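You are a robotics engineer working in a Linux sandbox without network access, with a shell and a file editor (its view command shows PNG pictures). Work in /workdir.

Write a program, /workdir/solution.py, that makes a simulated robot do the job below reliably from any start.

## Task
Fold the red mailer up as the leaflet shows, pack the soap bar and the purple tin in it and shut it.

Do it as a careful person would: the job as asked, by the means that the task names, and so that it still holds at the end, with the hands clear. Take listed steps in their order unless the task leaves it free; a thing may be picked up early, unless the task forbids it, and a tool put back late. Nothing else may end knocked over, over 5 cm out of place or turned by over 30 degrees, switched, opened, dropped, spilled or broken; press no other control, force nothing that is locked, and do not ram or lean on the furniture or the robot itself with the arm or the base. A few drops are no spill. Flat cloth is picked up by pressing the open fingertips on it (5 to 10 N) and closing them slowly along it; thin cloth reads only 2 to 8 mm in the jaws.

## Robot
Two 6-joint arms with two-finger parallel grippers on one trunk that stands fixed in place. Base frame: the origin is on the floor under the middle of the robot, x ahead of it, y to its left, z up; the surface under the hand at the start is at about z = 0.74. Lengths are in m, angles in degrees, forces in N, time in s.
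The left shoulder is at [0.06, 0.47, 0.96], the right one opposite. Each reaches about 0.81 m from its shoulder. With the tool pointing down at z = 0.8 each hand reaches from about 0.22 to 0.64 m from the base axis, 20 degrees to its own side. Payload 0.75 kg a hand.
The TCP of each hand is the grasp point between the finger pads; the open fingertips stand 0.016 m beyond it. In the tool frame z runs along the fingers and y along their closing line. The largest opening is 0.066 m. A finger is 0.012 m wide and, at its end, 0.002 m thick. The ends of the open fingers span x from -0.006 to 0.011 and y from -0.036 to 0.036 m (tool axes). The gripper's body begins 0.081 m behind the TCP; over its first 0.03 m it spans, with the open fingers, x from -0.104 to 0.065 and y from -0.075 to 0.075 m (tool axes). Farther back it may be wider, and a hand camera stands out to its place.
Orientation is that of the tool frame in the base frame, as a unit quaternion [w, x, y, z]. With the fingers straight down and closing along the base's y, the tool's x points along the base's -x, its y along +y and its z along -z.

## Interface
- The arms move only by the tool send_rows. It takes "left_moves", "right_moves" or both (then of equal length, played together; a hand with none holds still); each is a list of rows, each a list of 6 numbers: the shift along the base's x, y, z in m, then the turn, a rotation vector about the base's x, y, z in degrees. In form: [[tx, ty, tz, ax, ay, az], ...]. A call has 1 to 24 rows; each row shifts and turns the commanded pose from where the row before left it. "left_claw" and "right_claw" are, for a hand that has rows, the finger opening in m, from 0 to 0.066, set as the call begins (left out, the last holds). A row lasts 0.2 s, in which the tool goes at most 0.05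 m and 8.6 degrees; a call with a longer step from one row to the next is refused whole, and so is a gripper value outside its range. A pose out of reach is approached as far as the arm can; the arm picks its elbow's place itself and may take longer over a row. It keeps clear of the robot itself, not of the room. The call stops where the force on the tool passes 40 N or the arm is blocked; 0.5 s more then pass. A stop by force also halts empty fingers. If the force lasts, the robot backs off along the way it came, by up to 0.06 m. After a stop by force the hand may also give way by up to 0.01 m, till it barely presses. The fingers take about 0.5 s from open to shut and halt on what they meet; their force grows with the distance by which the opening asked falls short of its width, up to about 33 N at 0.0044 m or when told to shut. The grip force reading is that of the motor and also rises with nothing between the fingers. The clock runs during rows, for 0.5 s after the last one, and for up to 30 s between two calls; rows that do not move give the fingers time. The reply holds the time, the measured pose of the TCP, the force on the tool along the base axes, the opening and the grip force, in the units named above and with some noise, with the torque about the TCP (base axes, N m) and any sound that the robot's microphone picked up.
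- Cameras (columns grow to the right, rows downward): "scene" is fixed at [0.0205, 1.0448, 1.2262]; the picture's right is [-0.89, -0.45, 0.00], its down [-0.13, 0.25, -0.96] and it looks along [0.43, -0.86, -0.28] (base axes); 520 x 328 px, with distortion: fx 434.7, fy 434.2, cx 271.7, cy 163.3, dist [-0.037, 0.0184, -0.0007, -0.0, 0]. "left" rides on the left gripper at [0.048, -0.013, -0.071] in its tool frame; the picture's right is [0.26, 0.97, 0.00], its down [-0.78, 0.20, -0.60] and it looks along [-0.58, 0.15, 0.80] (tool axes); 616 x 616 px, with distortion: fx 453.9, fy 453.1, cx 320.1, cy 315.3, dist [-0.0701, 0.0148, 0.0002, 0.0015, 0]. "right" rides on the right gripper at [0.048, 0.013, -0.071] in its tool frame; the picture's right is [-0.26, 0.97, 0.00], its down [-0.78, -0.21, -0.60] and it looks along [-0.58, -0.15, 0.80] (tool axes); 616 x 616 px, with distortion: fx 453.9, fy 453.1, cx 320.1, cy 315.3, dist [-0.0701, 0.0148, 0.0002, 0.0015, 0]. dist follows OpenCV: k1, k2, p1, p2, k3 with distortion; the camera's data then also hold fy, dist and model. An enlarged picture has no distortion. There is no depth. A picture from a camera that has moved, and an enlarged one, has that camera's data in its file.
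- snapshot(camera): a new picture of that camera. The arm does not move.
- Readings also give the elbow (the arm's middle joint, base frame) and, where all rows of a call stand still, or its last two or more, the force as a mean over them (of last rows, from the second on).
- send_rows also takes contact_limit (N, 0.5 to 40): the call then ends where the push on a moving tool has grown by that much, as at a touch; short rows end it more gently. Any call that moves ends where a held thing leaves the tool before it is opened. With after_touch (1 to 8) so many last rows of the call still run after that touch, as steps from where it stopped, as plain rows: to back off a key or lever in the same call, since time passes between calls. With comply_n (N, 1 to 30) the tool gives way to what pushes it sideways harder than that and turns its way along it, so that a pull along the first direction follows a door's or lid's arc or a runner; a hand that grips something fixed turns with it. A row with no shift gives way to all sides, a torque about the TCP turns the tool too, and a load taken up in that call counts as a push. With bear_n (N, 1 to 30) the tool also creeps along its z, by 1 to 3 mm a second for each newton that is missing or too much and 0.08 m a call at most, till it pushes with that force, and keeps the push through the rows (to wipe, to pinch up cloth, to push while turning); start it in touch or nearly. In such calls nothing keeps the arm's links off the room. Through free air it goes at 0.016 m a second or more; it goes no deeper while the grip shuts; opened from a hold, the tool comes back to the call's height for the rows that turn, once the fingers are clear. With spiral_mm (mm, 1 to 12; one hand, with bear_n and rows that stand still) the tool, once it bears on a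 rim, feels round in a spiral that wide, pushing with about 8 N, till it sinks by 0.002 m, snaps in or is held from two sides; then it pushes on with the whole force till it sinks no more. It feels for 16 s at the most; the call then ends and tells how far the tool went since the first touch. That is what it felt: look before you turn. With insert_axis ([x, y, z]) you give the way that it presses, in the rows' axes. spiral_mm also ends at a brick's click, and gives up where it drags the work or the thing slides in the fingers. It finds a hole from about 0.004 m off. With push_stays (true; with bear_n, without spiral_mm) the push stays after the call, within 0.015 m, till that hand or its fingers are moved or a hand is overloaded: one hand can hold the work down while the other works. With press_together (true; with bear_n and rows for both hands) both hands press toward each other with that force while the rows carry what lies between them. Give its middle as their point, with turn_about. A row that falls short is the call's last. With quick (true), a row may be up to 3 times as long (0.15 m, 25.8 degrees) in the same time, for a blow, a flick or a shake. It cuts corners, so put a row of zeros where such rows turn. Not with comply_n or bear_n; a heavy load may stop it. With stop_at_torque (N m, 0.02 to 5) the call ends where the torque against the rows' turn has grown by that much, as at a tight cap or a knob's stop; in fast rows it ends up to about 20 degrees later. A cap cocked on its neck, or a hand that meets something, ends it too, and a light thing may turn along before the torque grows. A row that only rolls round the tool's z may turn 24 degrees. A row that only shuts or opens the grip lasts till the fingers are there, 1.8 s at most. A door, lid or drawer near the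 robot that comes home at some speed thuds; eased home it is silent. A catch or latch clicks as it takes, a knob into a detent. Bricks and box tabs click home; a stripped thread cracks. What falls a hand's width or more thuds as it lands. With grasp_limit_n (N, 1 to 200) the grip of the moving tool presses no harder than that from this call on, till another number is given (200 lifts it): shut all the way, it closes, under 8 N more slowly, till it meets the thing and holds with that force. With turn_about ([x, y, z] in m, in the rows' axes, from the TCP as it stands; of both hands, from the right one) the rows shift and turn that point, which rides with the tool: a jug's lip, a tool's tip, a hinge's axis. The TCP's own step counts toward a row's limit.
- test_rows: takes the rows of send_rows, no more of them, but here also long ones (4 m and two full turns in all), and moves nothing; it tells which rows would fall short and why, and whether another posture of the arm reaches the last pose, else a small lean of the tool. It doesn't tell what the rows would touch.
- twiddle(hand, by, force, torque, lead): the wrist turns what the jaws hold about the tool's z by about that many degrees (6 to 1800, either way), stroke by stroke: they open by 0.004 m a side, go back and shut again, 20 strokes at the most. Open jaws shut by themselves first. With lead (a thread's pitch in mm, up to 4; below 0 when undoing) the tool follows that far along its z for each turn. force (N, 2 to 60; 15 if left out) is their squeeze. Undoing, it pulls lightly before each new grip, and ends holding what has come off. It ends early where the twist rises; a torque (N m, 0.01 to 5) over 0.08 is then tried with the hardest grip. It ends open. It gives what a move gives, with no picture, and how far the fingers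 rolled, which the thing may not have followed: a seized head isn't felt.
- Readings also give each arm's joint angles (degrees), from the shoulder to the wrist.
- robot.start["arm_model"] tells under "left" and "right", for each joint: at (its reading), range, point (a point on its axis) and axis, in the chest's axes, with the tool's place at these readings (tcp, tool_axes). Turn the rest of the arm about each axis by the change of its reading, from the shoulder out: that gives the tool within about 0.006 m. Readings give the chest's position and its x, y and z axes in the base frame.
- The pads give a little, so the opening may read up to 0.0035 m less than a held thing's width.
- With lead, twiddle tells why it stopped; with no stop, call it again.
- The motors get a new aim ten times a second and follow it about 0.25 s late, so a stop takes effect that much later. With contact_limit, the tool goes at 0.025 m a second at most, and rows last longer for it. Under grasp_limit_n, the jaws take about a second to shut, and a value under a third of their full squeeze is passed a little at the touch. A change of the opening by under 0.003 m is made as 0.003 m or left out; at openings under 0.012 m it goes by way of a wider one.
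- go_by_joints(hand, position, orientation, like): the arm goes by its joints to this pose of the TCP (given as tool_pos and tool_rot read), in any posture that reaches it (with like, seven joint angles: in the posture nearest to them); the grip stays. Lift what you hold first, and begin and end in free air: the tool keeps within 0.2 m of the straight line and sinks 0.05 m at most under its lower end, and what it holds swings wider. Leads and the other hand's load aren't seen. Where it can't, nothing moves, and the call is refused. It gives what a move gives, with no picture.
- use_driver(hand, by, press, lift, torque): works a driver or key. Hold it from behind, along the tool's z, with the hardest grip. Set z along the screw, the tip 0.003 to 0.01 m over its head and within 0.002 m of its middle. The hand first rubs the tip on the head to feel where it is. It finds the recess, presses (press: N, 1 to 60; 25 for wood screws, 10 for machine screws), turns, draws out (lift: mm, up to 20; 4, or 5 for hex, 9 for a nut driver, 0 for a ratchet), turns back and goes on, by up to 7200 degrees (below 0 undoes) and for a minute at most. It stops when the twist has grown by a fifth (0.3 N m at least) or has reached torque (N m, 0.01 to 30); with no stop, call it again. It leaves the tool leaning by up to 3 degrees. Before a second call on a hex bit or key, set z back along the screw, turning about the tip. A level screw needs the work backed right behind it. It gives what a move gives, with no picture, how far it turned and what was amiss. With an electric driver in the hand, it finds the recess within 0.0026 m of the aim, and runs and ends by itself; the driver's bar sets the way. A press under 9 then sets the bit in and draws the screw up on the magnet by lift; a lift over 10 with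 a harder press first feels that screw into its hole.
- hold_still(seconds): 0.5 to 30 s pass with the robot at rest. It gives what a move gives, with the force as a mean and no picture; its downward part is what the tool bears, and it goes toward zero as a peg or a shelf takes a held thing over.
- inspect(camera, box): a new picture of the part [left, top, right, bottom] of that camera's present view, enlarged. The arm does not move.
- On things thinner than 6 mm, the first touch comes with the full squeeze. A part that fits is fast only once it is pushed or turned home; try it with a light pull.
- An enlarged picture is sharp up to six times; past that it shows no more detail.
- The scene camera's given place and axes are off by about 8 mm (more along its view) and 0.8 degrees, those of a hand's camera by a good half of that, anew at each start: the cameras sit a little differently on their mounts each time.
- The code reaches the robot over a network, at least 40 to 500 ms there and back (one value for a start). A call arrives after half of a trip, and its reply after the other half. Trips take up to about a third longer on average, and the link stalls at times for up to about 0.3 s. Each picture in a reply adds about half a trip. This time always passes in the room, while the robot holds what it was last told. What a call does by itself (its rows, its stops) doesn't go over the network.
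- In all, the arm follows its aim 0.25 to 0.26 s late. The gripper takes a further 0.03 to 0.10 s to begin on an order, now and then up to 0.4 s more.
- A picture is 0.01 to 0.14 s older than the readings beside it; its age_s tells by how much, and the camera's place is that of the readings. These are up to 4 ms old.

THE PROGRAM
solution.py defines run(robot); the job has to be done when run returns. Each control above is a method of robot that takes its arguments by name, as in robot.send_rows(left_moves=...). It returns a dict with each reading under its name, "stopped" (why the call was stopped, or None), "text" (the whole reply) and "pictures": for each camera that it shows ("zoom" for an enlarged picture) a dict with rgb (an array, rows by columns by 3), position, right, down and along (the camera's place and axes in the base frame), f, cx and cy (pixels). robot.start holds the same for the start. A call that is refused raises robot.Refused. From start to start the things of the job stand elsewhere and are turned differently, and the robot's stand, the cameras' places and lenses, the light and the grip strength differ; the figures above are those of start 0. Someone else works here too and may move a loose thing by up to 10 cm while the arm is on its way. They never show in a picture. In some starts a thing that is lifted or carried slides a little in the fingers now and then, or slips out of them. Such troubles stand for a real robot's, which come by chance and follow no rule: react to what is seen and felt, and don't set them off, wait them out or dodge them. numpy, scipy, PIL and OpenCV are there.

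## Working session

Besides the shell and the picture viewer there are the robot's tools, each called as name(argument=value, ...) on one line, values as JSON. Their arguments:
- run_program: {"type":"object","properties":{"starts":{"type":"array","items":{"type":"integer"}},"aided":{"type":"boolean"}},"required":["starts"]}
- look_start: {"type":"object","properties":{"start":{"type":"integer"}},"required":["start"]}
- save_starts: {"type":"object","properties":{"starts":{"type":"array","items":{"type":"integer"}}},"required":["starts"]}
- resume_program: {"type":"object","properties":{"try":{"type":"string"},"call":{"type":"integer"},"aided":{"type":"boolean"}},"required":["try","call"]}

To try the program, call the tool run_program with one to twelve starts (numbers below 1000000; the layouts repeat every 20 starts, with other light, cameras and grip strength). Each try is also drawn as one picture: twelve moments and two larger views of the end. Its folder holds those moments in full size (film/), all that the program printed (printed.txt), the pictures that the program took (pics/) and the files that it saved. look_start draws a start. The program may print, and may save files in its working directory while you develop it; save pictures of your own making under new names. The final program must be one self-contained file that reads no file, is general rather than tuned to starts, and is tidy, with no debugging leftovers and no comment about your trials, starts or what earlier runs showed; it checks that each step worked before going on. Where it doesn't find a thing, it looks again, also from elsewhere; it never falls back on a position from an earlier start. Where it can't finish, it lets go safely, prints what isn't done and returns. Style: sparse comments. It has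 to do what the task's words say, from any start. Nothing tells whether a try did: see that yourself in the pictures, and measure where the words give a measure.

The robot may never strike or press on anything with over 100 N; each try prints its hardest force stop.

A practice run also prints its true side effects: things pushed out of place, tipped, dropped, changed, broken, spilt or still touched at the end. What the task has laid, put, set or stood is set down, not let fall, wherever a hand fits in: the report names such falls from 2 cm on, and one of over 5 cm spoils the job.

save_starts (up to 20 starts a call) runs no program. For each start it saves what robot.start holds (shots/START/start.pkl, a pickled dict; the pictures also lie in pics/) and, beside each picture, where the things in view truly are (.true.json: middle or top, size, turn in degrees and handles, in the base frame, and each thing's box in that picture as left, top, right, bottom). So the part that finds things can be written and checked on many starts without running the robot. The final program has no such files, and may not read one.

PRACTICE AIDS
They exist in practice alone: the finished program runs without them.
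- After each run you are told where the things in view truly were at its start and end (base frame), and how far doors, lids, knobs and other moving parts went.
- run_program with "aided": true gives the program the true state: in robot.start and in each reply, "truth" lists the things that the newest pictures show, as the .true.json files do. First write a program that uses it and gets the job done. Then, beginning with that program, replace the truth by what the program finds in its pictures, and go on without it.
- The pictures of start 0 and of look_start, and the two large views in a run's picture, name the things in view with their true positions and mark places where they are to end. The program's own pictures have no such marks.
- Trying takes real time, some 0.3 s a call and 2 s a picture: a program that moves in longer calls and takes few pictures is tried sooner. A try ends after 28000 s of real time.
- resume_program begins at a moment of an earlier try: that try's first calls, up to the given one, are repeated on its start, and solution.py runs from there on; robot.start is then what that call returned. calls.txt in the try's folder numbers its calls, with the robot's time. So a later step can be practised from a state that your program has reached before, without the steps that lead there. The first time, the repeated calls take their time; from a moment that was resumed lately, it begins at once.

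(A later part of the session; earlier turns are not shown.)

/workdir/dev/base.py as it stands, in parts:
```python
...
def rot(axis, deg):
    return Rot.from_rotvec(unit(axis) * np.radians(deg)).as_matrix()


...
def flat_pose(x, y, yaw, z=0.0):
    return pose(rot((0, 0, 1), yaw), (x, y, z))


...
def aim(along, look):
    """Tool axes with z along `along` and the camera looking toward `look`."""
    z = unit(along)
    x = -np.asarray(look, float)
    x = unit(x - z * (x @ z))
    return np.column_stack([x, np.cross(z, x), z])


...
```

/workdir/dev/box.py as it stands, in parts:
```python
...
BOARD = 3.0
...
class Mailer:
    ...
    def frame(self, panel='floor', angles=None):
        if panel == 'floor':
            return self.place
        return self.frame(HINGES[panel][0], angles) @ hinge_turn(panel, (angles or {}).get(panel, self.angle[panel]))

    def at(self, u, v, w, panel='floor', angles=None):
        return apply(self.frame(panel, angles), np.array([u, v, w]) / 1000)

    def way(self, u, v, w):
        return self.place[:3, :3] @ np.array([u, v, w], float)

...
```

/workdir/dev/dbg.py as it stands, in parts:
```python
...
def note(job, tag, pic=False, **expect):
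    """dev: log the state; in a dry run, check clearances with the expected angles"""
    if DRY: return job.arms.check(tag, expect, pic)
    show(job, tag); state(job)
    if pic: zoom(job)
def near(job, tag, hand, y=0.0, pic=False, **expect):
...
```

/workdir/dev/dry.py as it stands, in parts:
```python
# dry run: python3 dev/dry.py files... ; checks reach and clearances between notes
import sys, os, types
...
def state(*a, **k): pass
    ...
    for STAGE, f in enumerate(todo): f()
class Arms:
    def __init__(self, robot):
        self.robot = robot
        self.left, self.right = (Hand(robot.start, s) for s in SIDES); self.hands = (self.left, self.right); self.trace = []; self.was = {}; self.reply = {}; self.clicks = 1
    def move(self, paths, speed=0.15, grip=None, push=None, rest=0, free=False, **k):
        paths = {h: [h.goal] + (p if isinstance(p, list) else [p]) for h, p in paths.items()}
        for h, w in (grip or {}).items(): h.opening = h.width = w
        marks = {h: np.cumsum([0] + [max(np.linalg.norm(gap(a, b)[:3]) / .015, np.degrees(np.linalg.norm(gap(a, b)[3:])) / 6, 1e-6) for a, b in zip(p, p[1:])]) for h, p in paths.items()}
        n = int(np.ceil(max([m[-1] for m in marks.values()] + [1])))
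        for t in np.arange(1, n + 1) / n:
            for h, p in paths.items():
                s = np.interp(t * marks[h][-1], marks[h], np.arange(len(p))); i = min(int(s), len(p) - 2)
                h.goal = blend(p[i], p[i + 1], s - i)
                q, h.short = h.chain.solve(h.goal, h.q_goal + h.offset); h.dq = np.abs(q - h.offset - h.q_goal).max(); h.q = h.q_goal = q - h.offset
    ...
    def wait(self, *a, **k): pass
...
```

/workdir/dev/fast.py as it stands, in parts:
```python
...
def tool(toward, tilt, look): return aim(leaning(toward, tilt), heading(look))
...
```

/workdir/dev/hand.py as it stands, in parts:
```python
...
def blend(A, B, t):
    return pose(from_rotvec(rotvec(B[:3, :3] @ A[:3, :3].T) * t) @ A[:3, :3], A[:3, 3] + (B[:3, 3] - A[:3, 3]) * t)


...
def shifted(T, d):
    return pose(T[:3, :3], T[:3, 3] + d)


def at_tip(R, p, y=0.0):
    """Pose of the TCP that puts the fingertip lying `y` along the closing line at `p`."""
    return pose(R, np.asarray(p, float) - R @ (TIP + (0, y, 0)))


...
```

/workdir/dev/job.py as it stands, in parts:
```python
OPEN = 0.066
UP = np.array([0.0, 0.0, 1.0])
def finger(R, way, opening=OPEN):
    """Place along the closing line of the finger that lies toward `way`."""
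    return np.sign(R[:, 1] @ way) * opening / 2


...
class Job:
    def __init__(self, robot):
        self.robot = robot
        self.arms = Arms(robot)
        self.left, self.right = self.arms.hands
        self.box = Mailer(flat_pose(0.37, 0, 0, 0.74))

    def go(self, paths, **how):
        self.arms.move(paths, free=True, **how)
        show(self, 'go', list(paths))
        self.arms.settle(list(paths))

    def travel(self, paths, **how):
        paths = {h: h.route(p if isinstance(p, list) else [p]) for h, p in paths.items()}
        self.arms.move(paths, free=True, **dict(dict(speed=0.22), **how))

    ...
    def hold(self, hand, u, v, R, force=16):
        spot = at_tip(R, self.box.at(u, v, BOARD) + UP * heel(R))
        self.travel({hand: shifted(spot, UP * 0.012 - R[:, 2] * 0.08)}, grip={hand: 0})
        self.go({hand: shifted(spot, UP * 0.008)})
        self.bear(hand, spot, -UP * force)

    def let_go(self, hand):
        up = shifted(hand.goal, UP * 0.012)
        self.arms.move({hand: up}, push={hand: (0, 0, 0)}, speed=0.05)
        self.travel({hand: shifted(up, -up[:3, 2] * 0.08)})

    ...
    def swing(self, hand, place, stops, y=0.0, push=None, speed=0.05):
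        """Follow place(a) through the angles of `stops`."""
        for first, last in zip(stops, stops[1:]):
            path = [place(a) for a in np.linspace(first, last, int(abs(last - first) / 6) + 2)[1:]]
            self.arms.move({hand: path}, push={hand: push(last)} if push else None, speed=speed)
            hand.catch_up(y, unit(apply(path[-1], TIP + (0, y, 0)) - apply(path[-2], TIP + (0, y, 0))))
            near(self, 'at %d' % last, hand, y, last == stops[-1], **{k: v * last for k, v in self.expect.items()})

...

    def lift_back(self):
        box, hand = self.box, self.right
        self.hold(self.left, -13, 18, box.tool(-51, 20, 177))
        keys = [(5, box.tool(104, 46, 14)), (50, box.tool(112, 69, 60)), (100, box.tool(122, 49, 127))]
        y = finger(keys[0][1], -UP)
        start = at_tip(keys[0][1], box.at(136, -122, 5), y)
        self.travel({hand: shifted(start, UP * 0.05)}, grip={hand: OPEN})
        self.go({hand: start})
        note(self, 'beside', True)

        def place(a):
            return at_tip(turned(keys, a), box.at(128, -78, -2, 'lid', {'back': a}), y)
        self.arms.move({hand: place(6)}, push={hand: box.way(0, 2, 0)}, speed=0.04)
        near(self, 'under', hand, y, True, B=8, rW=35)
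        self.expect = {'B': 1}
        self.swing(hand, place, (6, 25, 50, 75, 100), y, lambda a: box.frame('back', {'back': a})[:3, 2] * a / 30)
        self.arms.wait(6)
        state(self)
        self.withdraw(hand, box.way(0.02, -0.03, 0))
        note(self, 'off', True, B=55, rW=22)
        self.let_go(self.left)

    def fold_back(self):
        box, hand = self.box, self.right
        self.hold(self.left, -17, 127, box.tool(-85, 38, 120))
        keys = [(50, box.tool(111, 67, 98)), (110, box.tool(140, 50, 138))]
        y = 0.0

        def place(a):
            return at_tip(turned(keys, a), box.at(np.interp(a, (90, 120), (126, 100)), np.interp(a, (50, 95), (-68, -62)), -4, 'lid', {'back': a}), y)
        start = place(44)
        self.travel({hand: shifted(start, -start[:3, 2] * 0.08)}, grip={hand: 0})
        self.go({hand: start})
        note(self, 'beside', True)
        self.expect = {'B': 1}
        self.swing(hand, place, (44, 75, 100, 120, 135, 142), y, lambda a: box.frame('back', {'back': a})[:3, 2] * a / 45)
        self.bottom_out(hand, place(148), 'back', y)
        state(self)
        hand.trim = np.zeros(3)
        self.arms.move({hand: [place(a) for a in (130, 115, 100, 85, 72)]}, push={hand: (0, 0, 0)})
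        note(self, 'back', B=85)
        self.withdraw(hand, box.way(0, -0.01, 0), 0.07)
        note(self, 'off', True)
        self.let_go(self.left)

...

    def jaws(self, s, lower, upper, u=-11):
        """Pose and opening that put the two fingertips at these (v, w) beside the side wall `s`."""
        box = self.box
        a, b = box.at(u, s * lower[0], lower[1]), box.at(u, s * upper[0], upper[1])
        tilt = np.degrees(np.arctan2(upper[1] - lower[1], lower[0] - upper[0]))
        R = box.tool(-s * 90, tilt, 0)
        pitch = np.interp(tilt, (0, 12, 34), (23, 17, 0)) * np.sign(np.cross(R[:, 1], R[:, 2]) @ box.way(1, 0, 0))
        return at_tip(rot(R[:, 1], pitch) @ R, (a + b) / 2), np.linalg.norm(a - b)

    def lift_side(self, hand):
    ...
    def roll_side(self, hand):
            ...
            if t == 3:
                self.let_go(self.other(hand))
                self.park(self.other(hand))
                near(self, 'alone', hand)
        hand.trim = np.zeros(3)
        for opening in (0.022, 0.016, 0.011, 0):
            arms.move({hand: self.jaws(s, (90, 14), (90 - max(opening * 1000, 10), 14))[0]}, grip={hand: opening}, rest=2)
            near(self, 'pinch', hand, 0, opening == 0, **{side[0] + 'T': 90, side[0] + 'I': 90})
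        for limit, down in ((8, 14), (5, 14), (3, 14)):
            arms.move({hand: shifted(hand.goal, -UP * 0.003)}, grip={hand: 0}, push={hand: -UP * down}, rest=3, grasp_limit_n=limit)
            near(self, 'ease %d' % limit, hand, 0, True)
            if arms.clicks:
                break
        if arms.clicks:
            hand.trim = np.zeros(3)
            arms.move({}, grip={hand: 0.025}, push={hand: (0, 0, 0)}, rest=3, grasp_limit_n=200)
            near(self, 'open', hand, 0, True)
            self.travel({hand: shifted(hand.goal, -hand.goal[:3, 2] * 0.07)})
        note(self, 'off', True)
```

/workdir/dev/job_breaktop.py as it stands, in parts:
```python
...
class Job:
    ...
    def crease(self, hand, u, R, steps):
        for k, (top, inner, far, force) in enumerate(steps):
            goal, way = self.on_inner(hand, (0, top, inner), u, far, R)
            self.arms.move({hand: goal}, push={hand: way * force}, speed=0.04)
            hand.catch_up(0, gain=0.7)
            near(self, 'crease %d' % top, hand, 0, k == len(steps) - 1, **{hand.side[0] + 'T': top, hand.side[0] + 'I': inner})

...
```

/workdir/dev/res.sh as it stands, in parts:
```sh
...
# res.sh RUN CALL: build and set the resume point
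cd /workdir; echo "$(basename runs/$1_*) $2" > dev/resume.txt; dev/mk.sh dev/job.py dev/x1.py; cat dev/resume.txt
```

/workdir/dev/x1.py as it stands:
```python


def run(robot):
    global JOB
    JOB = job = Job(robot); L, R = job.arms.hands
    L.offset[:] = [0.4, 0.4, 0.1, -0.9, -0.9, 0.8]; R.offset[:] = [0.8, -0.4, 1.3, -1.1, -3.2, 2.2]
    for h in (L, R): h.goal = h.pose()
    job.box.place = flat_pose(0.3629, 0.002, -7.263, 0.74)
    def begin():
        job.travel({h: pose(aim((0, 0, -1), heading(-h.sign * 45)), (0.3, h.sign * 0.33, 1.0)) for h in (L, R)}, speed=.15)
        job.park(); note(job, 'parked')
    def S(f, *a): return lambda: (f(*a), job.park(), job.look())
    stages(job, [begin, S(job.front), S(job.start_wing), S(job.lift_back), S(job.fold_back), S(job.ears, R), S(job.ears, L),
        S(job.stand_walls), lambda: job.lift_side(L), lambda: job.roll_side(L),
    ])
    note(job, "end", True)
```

View /workdir/pics/a.png

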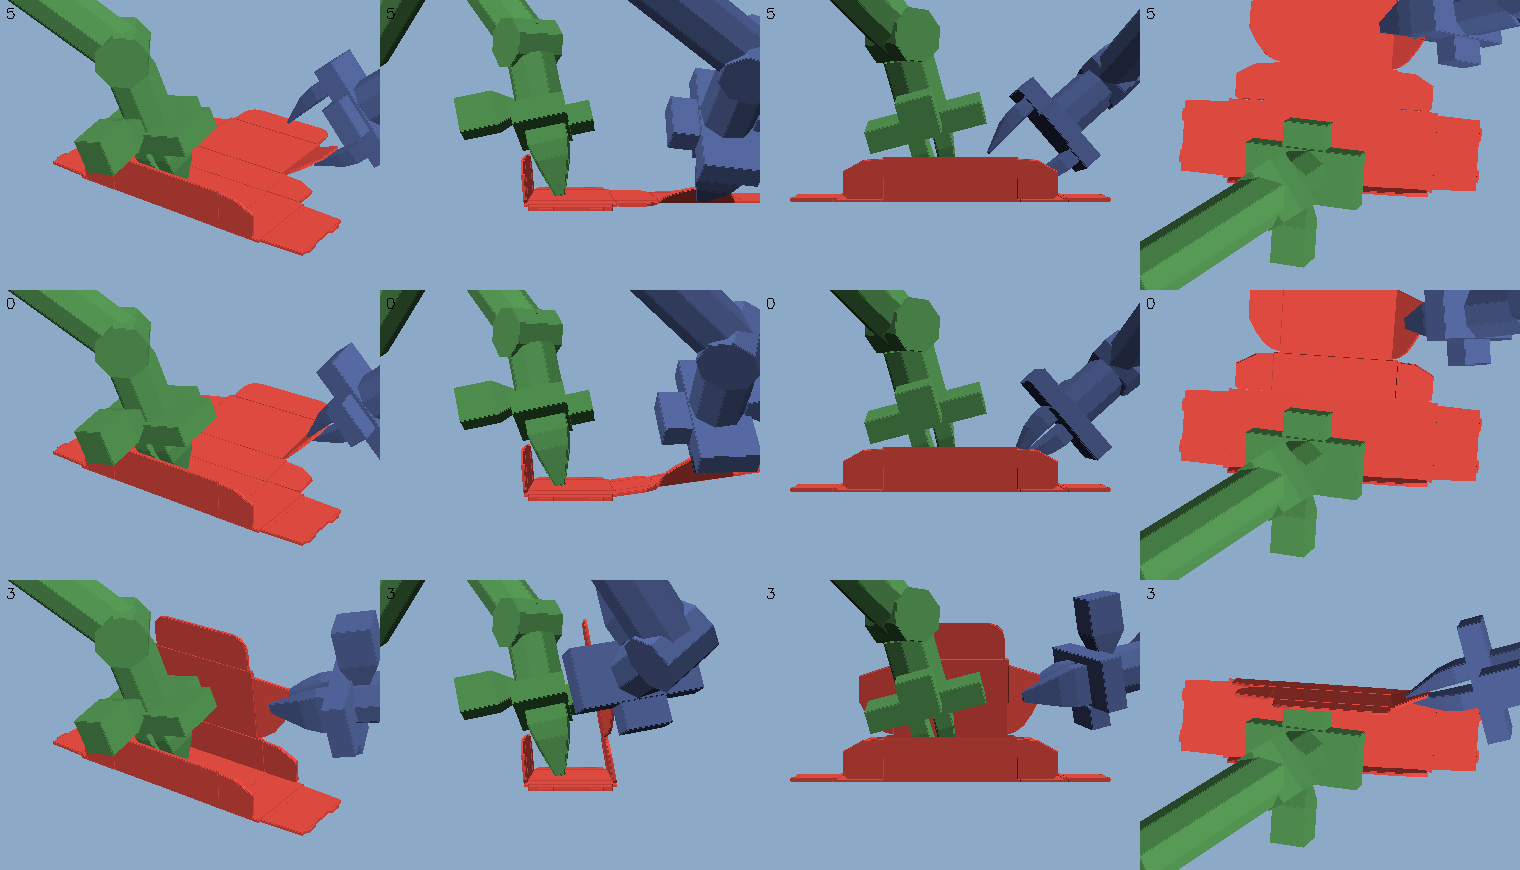

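```bash
cd /workdir; python3 - <<'E'
s=open('dev/job.py').read()
a=s.index("    def lift_back(self):"); b=s.index("    def fold_back(self):")
s=s[:a]+'''    def on_wing(self, hand, angles, skew, u=163, v=98):
        """Pose with the fingers astride the lid wing, pointing at its crease."""
        wing = hand.side + ' wing'
        R = self.box.frame(wing, angles)[:3, :3] @ rot(UP, -hand.sign * skew) @ aim((0, -hand.sign, 0), (1, 0, 0))
        return at_tip(R, self.box.at(u, hand.sign * v, BOARD / 2, wing, angles))

    def lift_back(self):
        """Raise the back wall and the lid by the right wing, and bend that wing straight again."""
        box, hand = self.box, self.right
        self.hold(self.left, -14, 8, box.tool(-53, 19, 177))

        def place(a, wing=None):
            wing = np.interp(a, (8, 25, 70, 97), (38, 30, -10, -22)) if wing is None else wing
            return self.on_wing(hand, {'back': a, 'right wing': wing}, 8)
        R = self.on_wing(hand, {'back': 0, 'right wing': 35}, 8)[:3, :3]
        y = finger(R, -UP)
        start = at_tip(R, box.at(163, -130, 6), y)
        self.travel({hand: shifted(start, UP * 0.05)}, grip={hand: OPEN})
        self.go({hand: start})
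        note(self, 'beside', True)
        self.arms.move({hand: at_tip(R, box.at(163, -101, 6), y)}, speed=0.04)
        near(self, 'under', hand, y, True, rW=30)
        for opening in (0.044, 0.022):
            self.arms.move({hand: blend(hand.goal, place(8), 0.4)}, grip={hand: opening}, speed=0.04)
        self.arms.move({hand: place(8)}, grip={hand: 0}, speed=0.04, rest=3)
        near(self, 'pinched', hand, 0, True, B=8, rW=38)
        for a in (25, 50, 75, 97):
            self.expect = {'B': 1, 'rW': np.interp(a, (8, 25, 70, 97), (38, 30, -10, -22)) / a}
            self.swing(hand, place, (a - 20, a), 0, lambda a: box.frame('back', {'back': a})[:3, 2] * a / 40)
        self.arms.wait(6)
        state(self)
        hand.trim = np.zeros(3)
        self.arms.move({hand: [place(80, -10), place(55, 0)]}, push={hand: (0, 0, 0)}, speed=0.1)
        note(self, 'back', B=55, rW=0)
        self.arms.move({}, grip={hand: 0.025}, rest=2)
        self.travel({hand: shifted(hand.goal, -hand.goal[:3, 2] * 0.05)})
        note(self, 'off', True)
        self.let_go(self.left)

'''+s[b:]
s=s.replace("""            self.travel({hand: shifted(hand.goal, -hand.goal[:3, 2] * 0.07)})
        note(self, 'off', True)
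""","""            self.travel({hand: [shifted(hand.goal, box.way(0, 0, 0.03)), shifted(hand.goal, box.way(-0.018, 0, 0.07))]})
        note(self, 'off', True)
""")
s=s.replace("def jaws(self, s, lower, upper, u=-11)","def jaws(self, s, lower, upper, u=-8)")
s=s.replace("""        for limit, down in ((8, 14), (5, 14), (3, 14)):""","""        clicks = arms.clicks
        for limit, down in ((8, 14), (5, 14), (3, 14)):""").replace("            if arms.clicks:\n                break","            if arms.clicks > self.walls:\n                break").replace("        clicks = arms.clicks\n","").replace("        if arms.clicks:\n","        if arms.clicks > self.walls:\n            self.walls = arms.clicks\n")
s=s.replace("        self.box = Mailer(flat_pose(0.37, 0, 0, 0.74))\n","        self.box = Mailer(flat_pose(0.37, 0, 0, 0.74))\n        self.walls = 0\n")
open('dev/job.py','w').write(s)
x=open('dev/x1.py').read()
x=x.replace("lambda: job.lift_side(L), lambda: job.roll_side(L),","lambda: job.lift_side(L), S(job.roll_side, L), lambda: job.lift_side(R), S(job.roll_side, R),")
x=x.replace("    job.box.place = flat","    job.walls = 0\n    job.box.place = flat")
open('dev/x1.py','w').write(x)
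d=open('dev/dry.py').read()
d=d.replace("self.reply = {}; self.clicks = 1","self.reply = {}")
d=d.replace("class Arms:\n","class Arms:\n    _c = 0\n    @property\n    def clicks(self):\n        Arms._c += 1; return Arms._c\n")
open('dev/dry.py','w').write(d)
E
python3 dev/dry.py dev/job.py dev/x1.py 3 | cut -c1-200 > /tmp/dry.txt; head -13 /tmp/dry.txt; tail -42 /tmp/dry.txt | grep -v "^roll [0-4]\|^at"
```

```text
beside           l box -1 f+1-lid@0.0; l table 29 rail-@0.0; r box 9 f-1-rW@1.0; r table 18 rail-@1.0 | q [20, 51, 82, 73, 56, -27]
under            l box 4 f-1-F@0.5; r box 6 f-1-rW@1.0; r table 18 rail-@0.5 | q [23, 53, 78, 72, 54, -23]
pinched          l box 4 f-1-F@0.3; r box -2 f+1-rW@1.0; r table 22 rail-@0.3 | q [23, 49, 85, 74, 47, -32]
at 25            l box 4 f-1-F@0.2; r box -2 f+1-rW@0.2; r table 26 rail-@0.2 | q [24, 43, 98, 97, 44, -68]
at 50            l box 4 f-1-F@0.2; r box -2 f+1-rW@0.2; r table 30 rail-@0.5 | q [21, 46, 103, 110, 65, -110]
at 75            l box 4 f-1-F@0.2; r box -3 f+1-rW@0.8 | q [21, 48, 98, 99, 78, -132]
at 97            l box 4 f-1-F@0.2; r box -2 f-1-rW@0.2 | q [23, 43, 102, 91, 76, -151]
back             l box 4 f-1-F@0.1; r box -5 f-1-rW@0.5 | q [20, 49, 99, 106, 72, -114]
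off              l box 4 f-1-F@0.2; r box 11 f-1-rW@0.4 | q [14, 46, 104, 101, 76, -116]
beside           l box 4 f-1-lT@0.8; l table 24 block-@0.8; r box -10 f+1-rW@1.0; r table 18 cam-@1.0 | q [24, 55, 80, 80, 67, -100]
at 75            l box 4 f-1-lT@0.2; l table 24 block-@0.2; r box -12 f+1-rW@0.2; r table 26 cam-@0.2 | q [27, 52, 76, 67, 73, -105]
at 100           l box 4 f-1-lT@0.2; l table 24 block-@0.2; r box -1 f+1-rW@0.2 | q [31, 52, 71, 55, 76, -114]
at 120           l box 4 cam-lW@1.0; l table 24 block-@0.3; r box 2 f+1-B@1.0 | q [33, 53, 70, 51, 76, -119]
pinch            l box 0 f+1-lO@1.0 | q [59, 36, 99, -33, 34, 77]
pinch            l box -5 f-1-lI@1.0 | q [59, 36, 100, -33, 34, 77]
ease 8           l box -5 f-1-lI@1.0 | q [59, 36, 100, -33, 34, 78]
open             l box 4 f-1-F@1.0 | q
off              l box 8 f+1-lO@0.6 | q [61, 26, 101, -28, 42, 73]
over             l box 11 f+1-F@0.7; r box 6 f-1-rt2@1.0 | q [45, 28, 113, 8, 34, 46]
down             l box 11 f+1-F@0.5; r box 5 f+1-rT@0.5 | q [45, 29, 113, 8, 33, 46]
in               l box 11 f+1-F@1.0; r box -1 f-1-rI@1.0 | q [46, 30, 111, 8, 34, 47]
off              l box 11 f+1-F@1.0; r box 25 f+1-rFe@1.0 | q [48, 25, 106, 6, 44, 51]
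beside           l box 11 f+1-F@0.1; r box 10 f-1-rt2@0.9 | q [27, 28, 135, 109, 42, -69]
wedge            l box 11 f+1-F@0.3; r box 9 f-1-rI@1.0 | q [34, 30, 129, 112, 39, -64]
back             l box 11 f+1-F@0.3; r box 4 f-1-rO@0.3; r dq -21 -@0.7; hands 24 cam-f+1@0.3 | q [41, 27, 120, 94, 27, -37]
off              l box 11 f+1-F@0.1; r box 14 f-1-rO@0.1 | q [32, 10, 130, 75, 33, -25]
open             l box 11 f+1-F@0.1; r box 9 f+1-rI@1.0 | q [32, 28, 131, 109, 39, -63]
alone            l box 12 rail-lid@0.0; r box -0 f+1-rI@0.0; r dq -15 -@0.0 | q [32, 0, 116, 10, 59, -63]
roll 5.0         r box -1 f+1-rI@1.0 | q [60, 34, 100, -26, 33, 89]
roll 6.0         r box -1 f+1-rI@1.0 | q [61, 37, 98, -29, 36, 91]
pinch            r box -2 f-1-rO@0.5 | q [63, 39, 94, -32, 44, 93]
pinch            r box 0 f-1-rO@1.0 | q [63, 38, 95, -32, 43, 94]
pinch            r box 0 f-1-rO@1.0 | q [63, 38, 96, -32, 43, 94]
pinch            r box -5 f+1-rI@1.0 | q [63, 38, 96, -33, 43, 94]
ease 8           r box -5 f+1-rI@1.0 | q [63, 38, 96, -33, 43, 94]
open             r box 4 f+1-F@1.0 | q
off              r box 8 f+1-rI@0.2 | q [65, 29, 96, -29, 51, 90]
end              r box 25 f+1-rT@0.1 | q [32, 0, 116, 10, 59, -63] [32, 0, 116, 10, 59, -63]
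```

```bash
cd /workdir && cat dev/job.py && cat dev/x1.py
```

```text
OPEN = 0.066
UP = np.array([0.0, 0.0, 1.0])


def finger(R, way, opening=OPEN):
    """Place along the closing line of the finger that lies toward `way`."""
    return np.sign(R[:, 1] @ way) * opening / 2


def heel(R, way=UP):
    """How far a fingertip's corner stands out from its middle, along `way`."""
    return 0.0065 * abs(R[:, 0] @ way) + 0.002 * abs(R[:, 1] @ way)


def turned(keys, t):
    """Orientation at `t` between the (t, R) pairs of `keys`."""
    s = np.interp(t, [k[0] for k in keys], np.arange(len(keys)))
    i = min(int(s), len(keys) - 2)
    return blend(pose(keys[i][1]), pose(keys[i + 1][1]), s - i)[:3, :3]


class Job:
    def __init__(self, robot):
        self.robot = robot
        self.arms = Arms(robot)
        self.left, self.right = self.arms.hands
        self.box = Mailer(flat_pose(0.37, 0, 0, 0.74))
        self.walls = 0

    def go(self, paths, **how):
        self.arms.move(paths, free=True, **how)
        show(self, 'go', list(paths))
        self.arms.settle(list(paths))

    def travel(self, paths, **how):
        paths = {h: h.route(p if isinstance(p, list) else [p]) for h, p in paths.items()}
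        self.arms.move(paths, free=True, **dict(dict(speed=0.22), **how))

    def other(self, hand):
        return self.right if hand is self.left else self.left

    def parked(self, hand):
        return pose(aim(leaning(-hand.sign * 90, 10), heading(-hand.sign * 90)), (0.34, hand.sign * 0.26, 0.93))

    def park(self, *hands, **how):
        self.travel({h: self.parked(h) for h in hands or self.arms.hands}, **how)

    def bear(self, hand, goal, push, y=0.0, rounds=1):
        """Go to `goal` pushing, then take the place where the fingertip stopped as the goal."""
        self.arms.move({hand: goal}, push={hand: push}, speed=0.04, rest=1)
        for _ in range(rounds):
            way = unit(push)
            self.arms.move({hand: shifted(hand.goal, way * (hand.miss(y) @ way))}, speed=0.04, rest=1)

    def hold(self, hand, u, v, R, force=16):
        spot = at_tip(R, self.box.at(u, v, BOARD) + UP * heel(R))
        self.travel({hand: shifted(spot, UP * 0.012 - R[:, 2] * 0.08)}, grip={hand: 0})
        self.go({hand: shifted(spot, UP * 0.008)})
        self.bear(hand, spot, -UP * force)

    def let_go(self, hand):
        up = shifted(hand.goal, UP * 0.012)
        self.arms.move({hand: up}, push={hand: (0, 0, 0)}, speed=0.05)
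        self.travel({hand: shifted(up, -up[:3, 2] * 0.08)})

    def press(self, hand, way, force, within=1.5):
        """Trim the push until the force that the arm reads along `way` is right."""
        for _ in range(5):
            short = force + hand.force @ way
            if abs(short) < within:
                return
            self.arms.move({}, push={hand: hand.push + way * short * 0.5}, rest=2)

    def prise(self, hand, edge, R, stops, force, stay):
        """Take a flat flap up by friction on its cut edge; edge(a) gives the edge and the way it faces at angle a."""
        arms, holder = self.arms, self.other(hand)
        point, out = edge(0)
        y = finger(R, out)
        start = at_tip(R, point + out * 0.006 - UP * BOARD / 2000, y)
        self.travel({hand: shifted(start, UP * 0.06)}, grip={hand: OPEN})
        self.go({hand: shifted(start, UP * 0.006)})
        note(self, 'over')
        self.bear(hand, start, -UP * 10, y)
        near(self, 'down', hand, y)
        level, held = hand.tip(y)[2], holder.push
        arms.move({hand: shifted(hand.goal, -out * 0.007 - UP * 0.001)}, speed=0.02, rest=1,
                  push={hand: -out * (force + 2) - UP * 8, holder: held + out * (force - 8)})
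        near(self, 'in', hand, y)
        for first, last in zip((0,) + stops, stops):
            path = []
            for a in np.linspace(first, last, 4)[1:]:
                p, way = edge(a)
                path.append(at_tip(R, p - way * 0.002 + UP * (level - point[2]), y))
            lift = np.cross(way, np.cross(UP, out))
            arms.move({hand: path}, push={hand: -way * force + lift * 2}, speed=0.03)
            hand.catch_up(y, lift)
            near(self, 'at %d' % last, hand, y, last == stops[-1], **{k: v * last for k, v in self.expect.items()})
        arms.wait(stay)
        state(self)
        hand.trim = np.zeros(3)
        arms.move({hand: shifted(hand.goal, way * 0.008)}, push={hand: (0, 0, 0), holder: held}, speed=0.05)
        note(self, 'off', **{k: v * last * .4 for k, v in self.expect.items()})

    def swing(self, hand, place, stops, y=0.0, push=None, speed=0.05):
        """Follow place(a) through the angles of `stops`."""
        for first, last in zip(stops, stops[1:]):
            path = [place(a) for a in np.linspace(first, last, int(abs(last - first) / 6) + 2)[1:]]
            self.arms.move({hand: path}, push={hand: push(last)} if push else None, speed=speed)
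            hand.catch_up(y, unit(apply(path[-1], TIP + (0, y, 0)) - apply(path[-2], TIP + (0, y, 0))))
            near(self, 'at %d' % last, hand, y, last == stops[-1], **{k: v * last for k, v in self.expect.items()})

    def bottom_out(self, hand, goal, wall, y):
        """Press a wall over against its stop and let the crease creep."""
        for force in (8, 14):
            self.arms.move({hand: goal}, push={hand: unit(self.box.frame(wall, {wall: 155})[:3, 2]) * force}, speed=0.03, rest=1)
            near(self, 'hard', hand, y)
        self.arms.wait(12)

    def withdraw(self, hand, way, far=0.05):
        hand.trim = np.zeros(3)
        self.arms.move({hand: shifted(hand.goal, way)}, push={hand: (0, 0, 0)}, speed=0.06)
        self.travel({hand: shifted(hand.goal, -hand.goal[:3, 2] * far)})

    def edge(self, panel, u, v, out, angles):
        def place(a):
            T = self.box.frame(panel, angles(a))
            return apply(T, np.array([u, v, BOARD / 2]) / 1000), T[:3, :3] @ (out[0], out[1], 0)
        return place

    def look(self):
        state(self, take=True)

    def front(self):
        box, hand = self.box, self.right
        self.hold(self.left, 28, 50, box.tool(-130, 39, 23), 23)
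        edge = self.edge('front', -108.5, 26, (-1, 0), lambda a: {'front': a})
        self.expect = {'F': 1}
        self.prise(hand, edge, box.tool(0, 7, 90), (6, 16, 28, 42), 14, 3)
        keys = [(10, box.tool(35, 16, 92)), (70, box.tool(60, 12, 70)), (140, box.tool(70, 22, 65))]
        y = finger(keys[0][1], box.way(-1, 0, 0))

        def place(a):
            R, A = turned(keys, a), {'front': a}
            low = box.at(-108.5, -22, 0, 'front', A)
            low = low + R[:, 2] * min(0.014, low[2] - box.at(0, 0, 4)[2])
            return at_tip(R, low + (box.at(-96, -22, -1, 'front', A) - low) * np.interp(a, (65, 95), (0, 1)), y)

        def push(a):
            axes = box.frame('front', {'front': a})[:3, :3]
            return axes[:, 0] * np.interp(a, (50, 80), (4, 0)) + axes[:, 2] * (1 + a / 45)
        self.press(self.left, -UP, 24)
        self.go({hand: [shifted(hand.goal, box.way(-0.008, 0, 0)), shifted(place(12), box.way(-0.004, 0, 0))]})
        near(self, 'down', hand, y)
        self.arms.move({hand: place(12)}, push={hand: push(0) * 0.7}, speed=0.03)
        near(self, 'under', hand, y)
        self.swing(hand, place, (12, 30, 50, 70, 95, 120, 135, 142), y, push)
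        self.bottom_out(hand, place(148), 'front', y)
        state(self)
        self.withdraw(hand, UP * 0.03 + box.way(-0.02, 0, 0))
        note(self, 'off', True, F=85)
        self.let_go(self.left)

    def start_wing(self):
        box = self.box
        self.hold(self.left, 160, 40, box.tool(-70, 36, 4))
        edge = self.edge('right wing', 162, -122, (0, -1), lambda a: {'right wing': a})
        self.expect = {'rW': 1}
        self.prise(self.right, edge, box.tool(90, 8, 0), (7, 20, 35, 52), 9, 3)
        self.withdraw(self.right, UP * 0.005)
        self.let_go(self.left)

    def on_wing(self, hand, angles, skew, u=163, v=98):
        """Pose with the fingers astride the lid wing, pointing at its crease."""
        wing = hand.side + ' wing'
        R = self.box.frame(wing, angles)[:3, :3] @ rot(UP, -hand.sign * skew) @ aim((0, -hand.sign, 0), (1, 0, 0))
        return at_tip(R, self.box.at(u, hand.sign * v, BOARD / 2, wing, angles))

    def lift_back(self):
        """Raise the back wall and the lid by the right wing, and bend that wing straight again."""
        box, hand = self.box, self.right
        self.hold(self.left, -14, 8, box.tool(-53, 19, 177))

        def place(a, wing=None):
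            wing = np.interp(a, (8, 25, 70, 97), (38, 30, -10, -22)) if wing is None else wing
            return self.on_wing(hand, {'back': a, 'right wing': wing}, 8)
        R = self.on_wing(hand, {'back': 0, 'right wing': 35}, 8)[:3, :3]
        y = finger(R, -UP)
        start = at_tip(R, box.at(163, -130, 6), y)
        self.travel({hand: shifted(start, UP * 0.05)}, grip={hand: OPEN})
        self.go({hand: start})
        note(self, 'beside', True)
        self.arms.move({hand: at_tip(R, box.at(163, -101, 6), y)}, speed=0.04)
        near(self, 'under', hand, y, True, rW=30)
        for opening in (0.044, 0.022):
            self.arms.move({hand: blend(hand.goal, place(8), 0.4)}, grip={hand: opening}, speed=0.04)
        self.arms.move({hand: place(8)}, grip={hand: 0}, speed=0.04, rest=3)
        near(self, 'pinched', hand, 0, True, B=8, rW=38)
        for a in (25, 50, 75, 97):
            self.expect = {'B': 1, 'rW': np.interp(a, (8, 25, 70, 97), (38, 30, -10, -22)) / a}
            self.swing(hand, place, (a - 20, a), 0, lambda a: box.frame('back', {'back': a})[:3, 2] * a / 40)
        self.arms.wait(6)
        state(self)
        hand.trim = np.zeros(3)
        self.arms.move({hand: [place(80, -10), place(55, 0)]}, push={hand: (0, 0, 0)}, speed=0.1)
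        note(self, 'back', B=55, rW=0)
        self.arms.move({}, grip={hand: 0.025}, rest=2)
        self.travel({hand: shifted(hand.goal, -hand.goal[:3, 2] * 0.05)})
        note(self, 'off', True)
        self.let_go(self.left)

    def fold_back(self):
        box, hand = self.box, self.right
        self.hold(self.left, -17, 127, box.tool(-85, 38, 120))
        keys = [(50, box.tool(111, 67, 98)), (110, box.tool(140, 50, 138))]
        y = 0.0

        def place(a):
            return at_tip(turned(keys, a), box.at(np.interp(a, (90, 120), (126, 100)), np.interp(a, (50, 95), (-68, -62)), -4, 'lid', {'back': a}), y)
        start = place(44)
        self.travel({hand: shifted(start, -start[:3, 2] * 0.08)}, grip={hand: 0})
        self.go({hand: start})
        note(self, 'beside', True)
        self.expect = {'B': 1}
        self.swing(hand, place, (44, 75, 100, 120, 135, 142), y, lambda a: box.frame('back', {'back': a})[:3, 2] * a / 45)
        self.bottom_out(hand, place(148), 'back', y)
        state(self)
        hand.trim = np.zeros(3)
        self.arms.move({hand: [place(a) for a in (130, 115, 100, 85, 72)]}, push={hand: (0, 0, 0)})
        note(self, 'back', B=85)
        self.withdraw(hand, box.way(0, -0.01, 0), 0.07)
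        note(self, 'off', True)
        self.let_go(self.left)

    def ears(self, hand):
        box, s, holder = self.box, hand.sign, self.other(hand)
        self.hold(holder, 0, -s * 118, box.tool(s * 90, 30, 0))
        for end, first, last in ((1, (-105, 47, -100), (-79, 59, -57)), (-1, (-92, 43, -20), (-99, 51, 20))):
            ear = '%s %s ear' % (hand.side, 'back' if end > 0 else 'front')
            keys = [(a, box.tool(s * toward, tilt, s * look)) for a, (toward, tilt, look) in ((0, first), (148, last))]

            def place(a):
                return at_tip(turned(keys, a), box.at(end * 79, s * 120, -4, ear, {ear: a}))
            start = shifted(place(0), box.way(end * 0.02, 0, 0))
            self.travel({hand: shifted(start, -start[:3, 2] * 0.07)}, grip={hand: 0})
            self.go({hand: start})
            note(self, 'beside')
            self.expect = {SHORT[ear]: 1}
            self.swing(hand, place, (0, 45, 90, 120, 140, 152), 0, lambda a: box.frame(ear, {ear: a})[:3, 2] * a / 90)
            self.arms.wait(8)
            state(self)
            hand.trim = np.zeros(3)
            self.arms.move({hand: [place(a) for a in (135, 120, 105, 90, 75)]}, push={hand: (0, 0, 0)})
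            self.withdraw(hand, box.way(0, s * 0.01, 0), 0.09)
            note(self, 'off', True, **{SHORT[ear]: 88})
        self.let_go(holder)

    def stand_walls(self):
        box, hand = self.box, self.right
        self.hold(self.left, -17, 127, box.tool(-85, 38, 120))
        for wall, panel, spot, R in (('front', 'front', (-101, -30, -3), box.tool(62, 18, 72)), ('back', 'lid', (126, -60, -4), box.tool(125, 60, 118))):
            def place(a):
                return at_tip(R, box.at(*spot, panel, {wall: a}))
            start = place(56)
            self.travel({hand: shifted(start, -start[:3, 2] * 0.08)}, grip={hand: 0})
            self.go({hand: start})
            note(self, 'beside')
            self.expect = {SHORT[wall]: 1}
            self.swing(hand, place, (56, 85, 95), 0, lambda a: box.frame(wall, {wall: a})[:3, 2] * a / 30)
            self.arms.wait(2)
            hand.trim = np.zeros(3)
            self.arms.move({hand: [place(84), place(70)]}, push={hand: (0, 0, 0)})
            note(self, 'back', **{SHORT[wall]: 85})
            self.withdraw(hand, box.way(0, -0.01, 0), 0.08)
            self.park(hand)
        self.let_go(self.left)

    def jaws(self, s, lower, upper, u=-8):
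        """Pose and opening that put the two fingertips at these (v, w) beside the side wall `s`."""
        box = self.box
        a, b = box.at(u, s * lower[0], lower[1]), box.at(u, s * upper[0], upper[1])
        tilt = np.degrees(np.arctan2(upper[1] - lower[1], lower[0] - upper[0]))
        R = box.tool(-s * 90, tilt, 0)
        pitch = np.interp(tilt, (0, 12, 34), (23, 17, 0)) * np.sign(np.cross(R[:, 1], R[:, 2]) @ box.way(1, 0, 0))
        return at_tip(rot(R[:, 1], pitch) @ R, (a + b) / 2), np.linalg.norm(a - b)

    def lift_side(self, hand):
        s, side, box = hand.sign, hand.side + ' ', self.box
        self.hold(self.other(hand), -9, -s * 22, box.tool(s * 45, 16, -s * 89))
        edge = self.edge(side + 'inner', -10, s * 202.5, (0, s), lambda a: {side + 'inner': a})
        self.expect = {side[0] + 'I': 1}
        self.prise(hand, edge, box.tool(-s * 90, 7, 0), (7, 20, 40, 62), 9, 2)
        self.withdraw(hand, UP * 0.005 + box.way(0, s * 0.015, 0), 0.02)
        keys = [(20, box.tool(-s * 90, 50, 0)), (90, box.tool(-s * 90, 30, 0))]
        y = s * np.sign(keys[0][1][:, 1] @ box.way(0, 1, 0)) * OPEN / 2
        start = at_tip(keys[0][1], box.at(-10, s * 203, 6), y)
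        self.travel({hand: [shifted(hand.goal, box.way(0, s * 0.03, 0)), shifted(start, box.way(0, s * 0.01, 0.03))]})
        self.go({hand: start})
        note(self, 'beside', True)
        self.arms.move({hand: at_tip(keys[0][1], box.at(-10, s * 160, 8), y)}, push={hand: box.way(0, -s * 1, 0)}, speed=0.04)
        near(self, 'wedge', hand, y, True, **{side[0] + 'O': 10, side[0] + 'I': 30})

        def place(a):
            return at_tip(turned(keys, a), box.at(-10, s * 131, -3, side + 'outer', {side + 'outer': a}), y)
        self.expect = {side[0] + 'O': 1}
        self.swing(hand, place, (10, 18, 50, 80, 94), y, lambda a: box.frame(side + 'outer', {side + 'outer': a})[:3, 2] * a / 45)
        self.arms.wait(5)
        state(self)
        hand.trim = np.zeros(3)
        self.arms.move({hand: [place(70), place(45)]}, push={hand: (0, 0, 0)})
        note(self, 'back', **{side[0] + 'O': 50})
        self.withdraw(hand, box.way(0, s * 0.01, 0), 0.09)
        note(self, 'off', True)

    def roll_side(self, hand):
        s, side, box, arms = hand.sign, hand.side + ' ', self.box, self.arms
        # Angles of the three creases, how far out the upper finger bears, and where the lower one is.
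        keys = np.array([(40, 0, 25, 10, 165, 22), (92, 3, 28, 10, 100, 36), (92, 45, 32, 10, 93, 35), (92, 88, 35, 10, 91, 34),
                         (90, 90, 48, 24, 91, 32), (90, 88, 62, 36, 91, 22), (90, 88, 66, 47, 91, 12)], float)

        def place(t):
            outer, top, inner, far, v, w = (np.interp(t, range(len(keys)), column) for column in keys.T)
            angles = {side + 'outer': outer, side + 'top': top, side + 'inner': inner}
            upper = apply(inv(box.place), box.at(0, s * (150 + far), 0, side + 'inner', angles)) * 1000
            return self.jaws(s, (v, w), (s * upper[1], upper[2])), box.frame(side + 'inner', angles)[:3, 2], angles
        (start, opening), _, _ = place(0)
        self.travel({hand: shifted(start, box.way(0, s * 0.03, 0.03))}, grip={hand: opening})
        self.go({hand: start})
        note(self, 'open', True)
        for t in (0.5, 1, 1.5, 2, 2.5, 3, 3.5, 4, 4.5, 5, 6):
            (goal, opening), way, angles = place(t)
            arms.move({hand: goal}, grip={hand: opening}, push={hand: way * np.interp(t, (0, 1, 1.5, 3, 4, 5), (1, 3, 6, 6, 3, 0)) * (np.abs(UP) if t > 2.7 else 1)}, speed=0.05)
            hand.catch_up(0, gain=0.5)
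            near(self, 'roll %.1f' % t, hand, 0, t in (1, 2, 3, 4, 5), **{SHORT[k]: a for k, a in angles.items()})
            if t == 3:
                self.let_go(self.other(hand))
                self.park(self.other(hand))
                near(self, 'alone', hand)
        hand.trim = np.zeros(3)
        for opening in (0.022, 0.016, 0.011, 0):
            arms.move({hand: self.jaws(s, (90, 14), (90 - max(opening * 1000, 10), 14))[0]}, grip={hand: opening}, rest=2)
            near(self, 'pinch', hand, 0, opening == 0, **{side[0] + 'T': 90, side[0] + 'I': 90})
        for limit, down in ((8, 14), (5, 14), (3, 14)):
            arms.move({hand: shifted(hand.goal, -UP * 0.003)}, grip={hand: 0}, push={hand: -UP * down}, rest=3, grasp_limit_n=limit)
            near(self, 'ease %d' % limit, hand, 0, True)
            if arms.clicks > self.walls:
                break
        if arms.clicks > self.walls:
            self.walls = arms.clicks
            hand.trim = np.zeros(3)
            arms.move({}, grip={hand: 0.025}, push={hand: (0, 0, 0)}, rest=3, grasp_limit_n=200)
            near(self, 'open', hand, 0, True)
            self.travel({hand: [shifted(hand.goal, box.way(0, 0, 0.03)), shifted(hand.goal, box.way(-0.018, 0, 0.07))]})
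        note(self, 'off', True)


def run(robot):
    global JOB
    JOB = job = Job(robot); L, R = job.arms.hands
    L.offset[:] = [0.4, 0.4, 0.1, -0.9, -0.9, 0.8]; R.offset[:] = [0.8, -0.4, 1.3, -1.1, -3.2, 2.2]
    for h in (L, R): h.goal = h.pose()
    job.walls = 0
    job.box.place = flat_pose(0.3629, 0.002, -7.263, 0.74)
    def begin():
        job.travel({h: pose(aim((0, 0, -1), heading(-h.sign * 45)), (0.3, h.sign * 0.33, 1.0)) for h in (L, R)}, speed=.15)
        job.park(); note(job, 'parked')
    def S(f, *a): return lambda: (f(*a), job.park(), job.look())
    stages(job, [begin, S(job.front), S(job.start_wing), S(job.lift_back), S(job.fold_back), S(job.ears, R), S(job.ears, L),
        S(job.stand_walls), lambda: job.lift_side(L), S(job.roll_side, L), lambda: job.lift_side(R), S(job.roll_side, R),
    ])
    note(job, "end", True)
```

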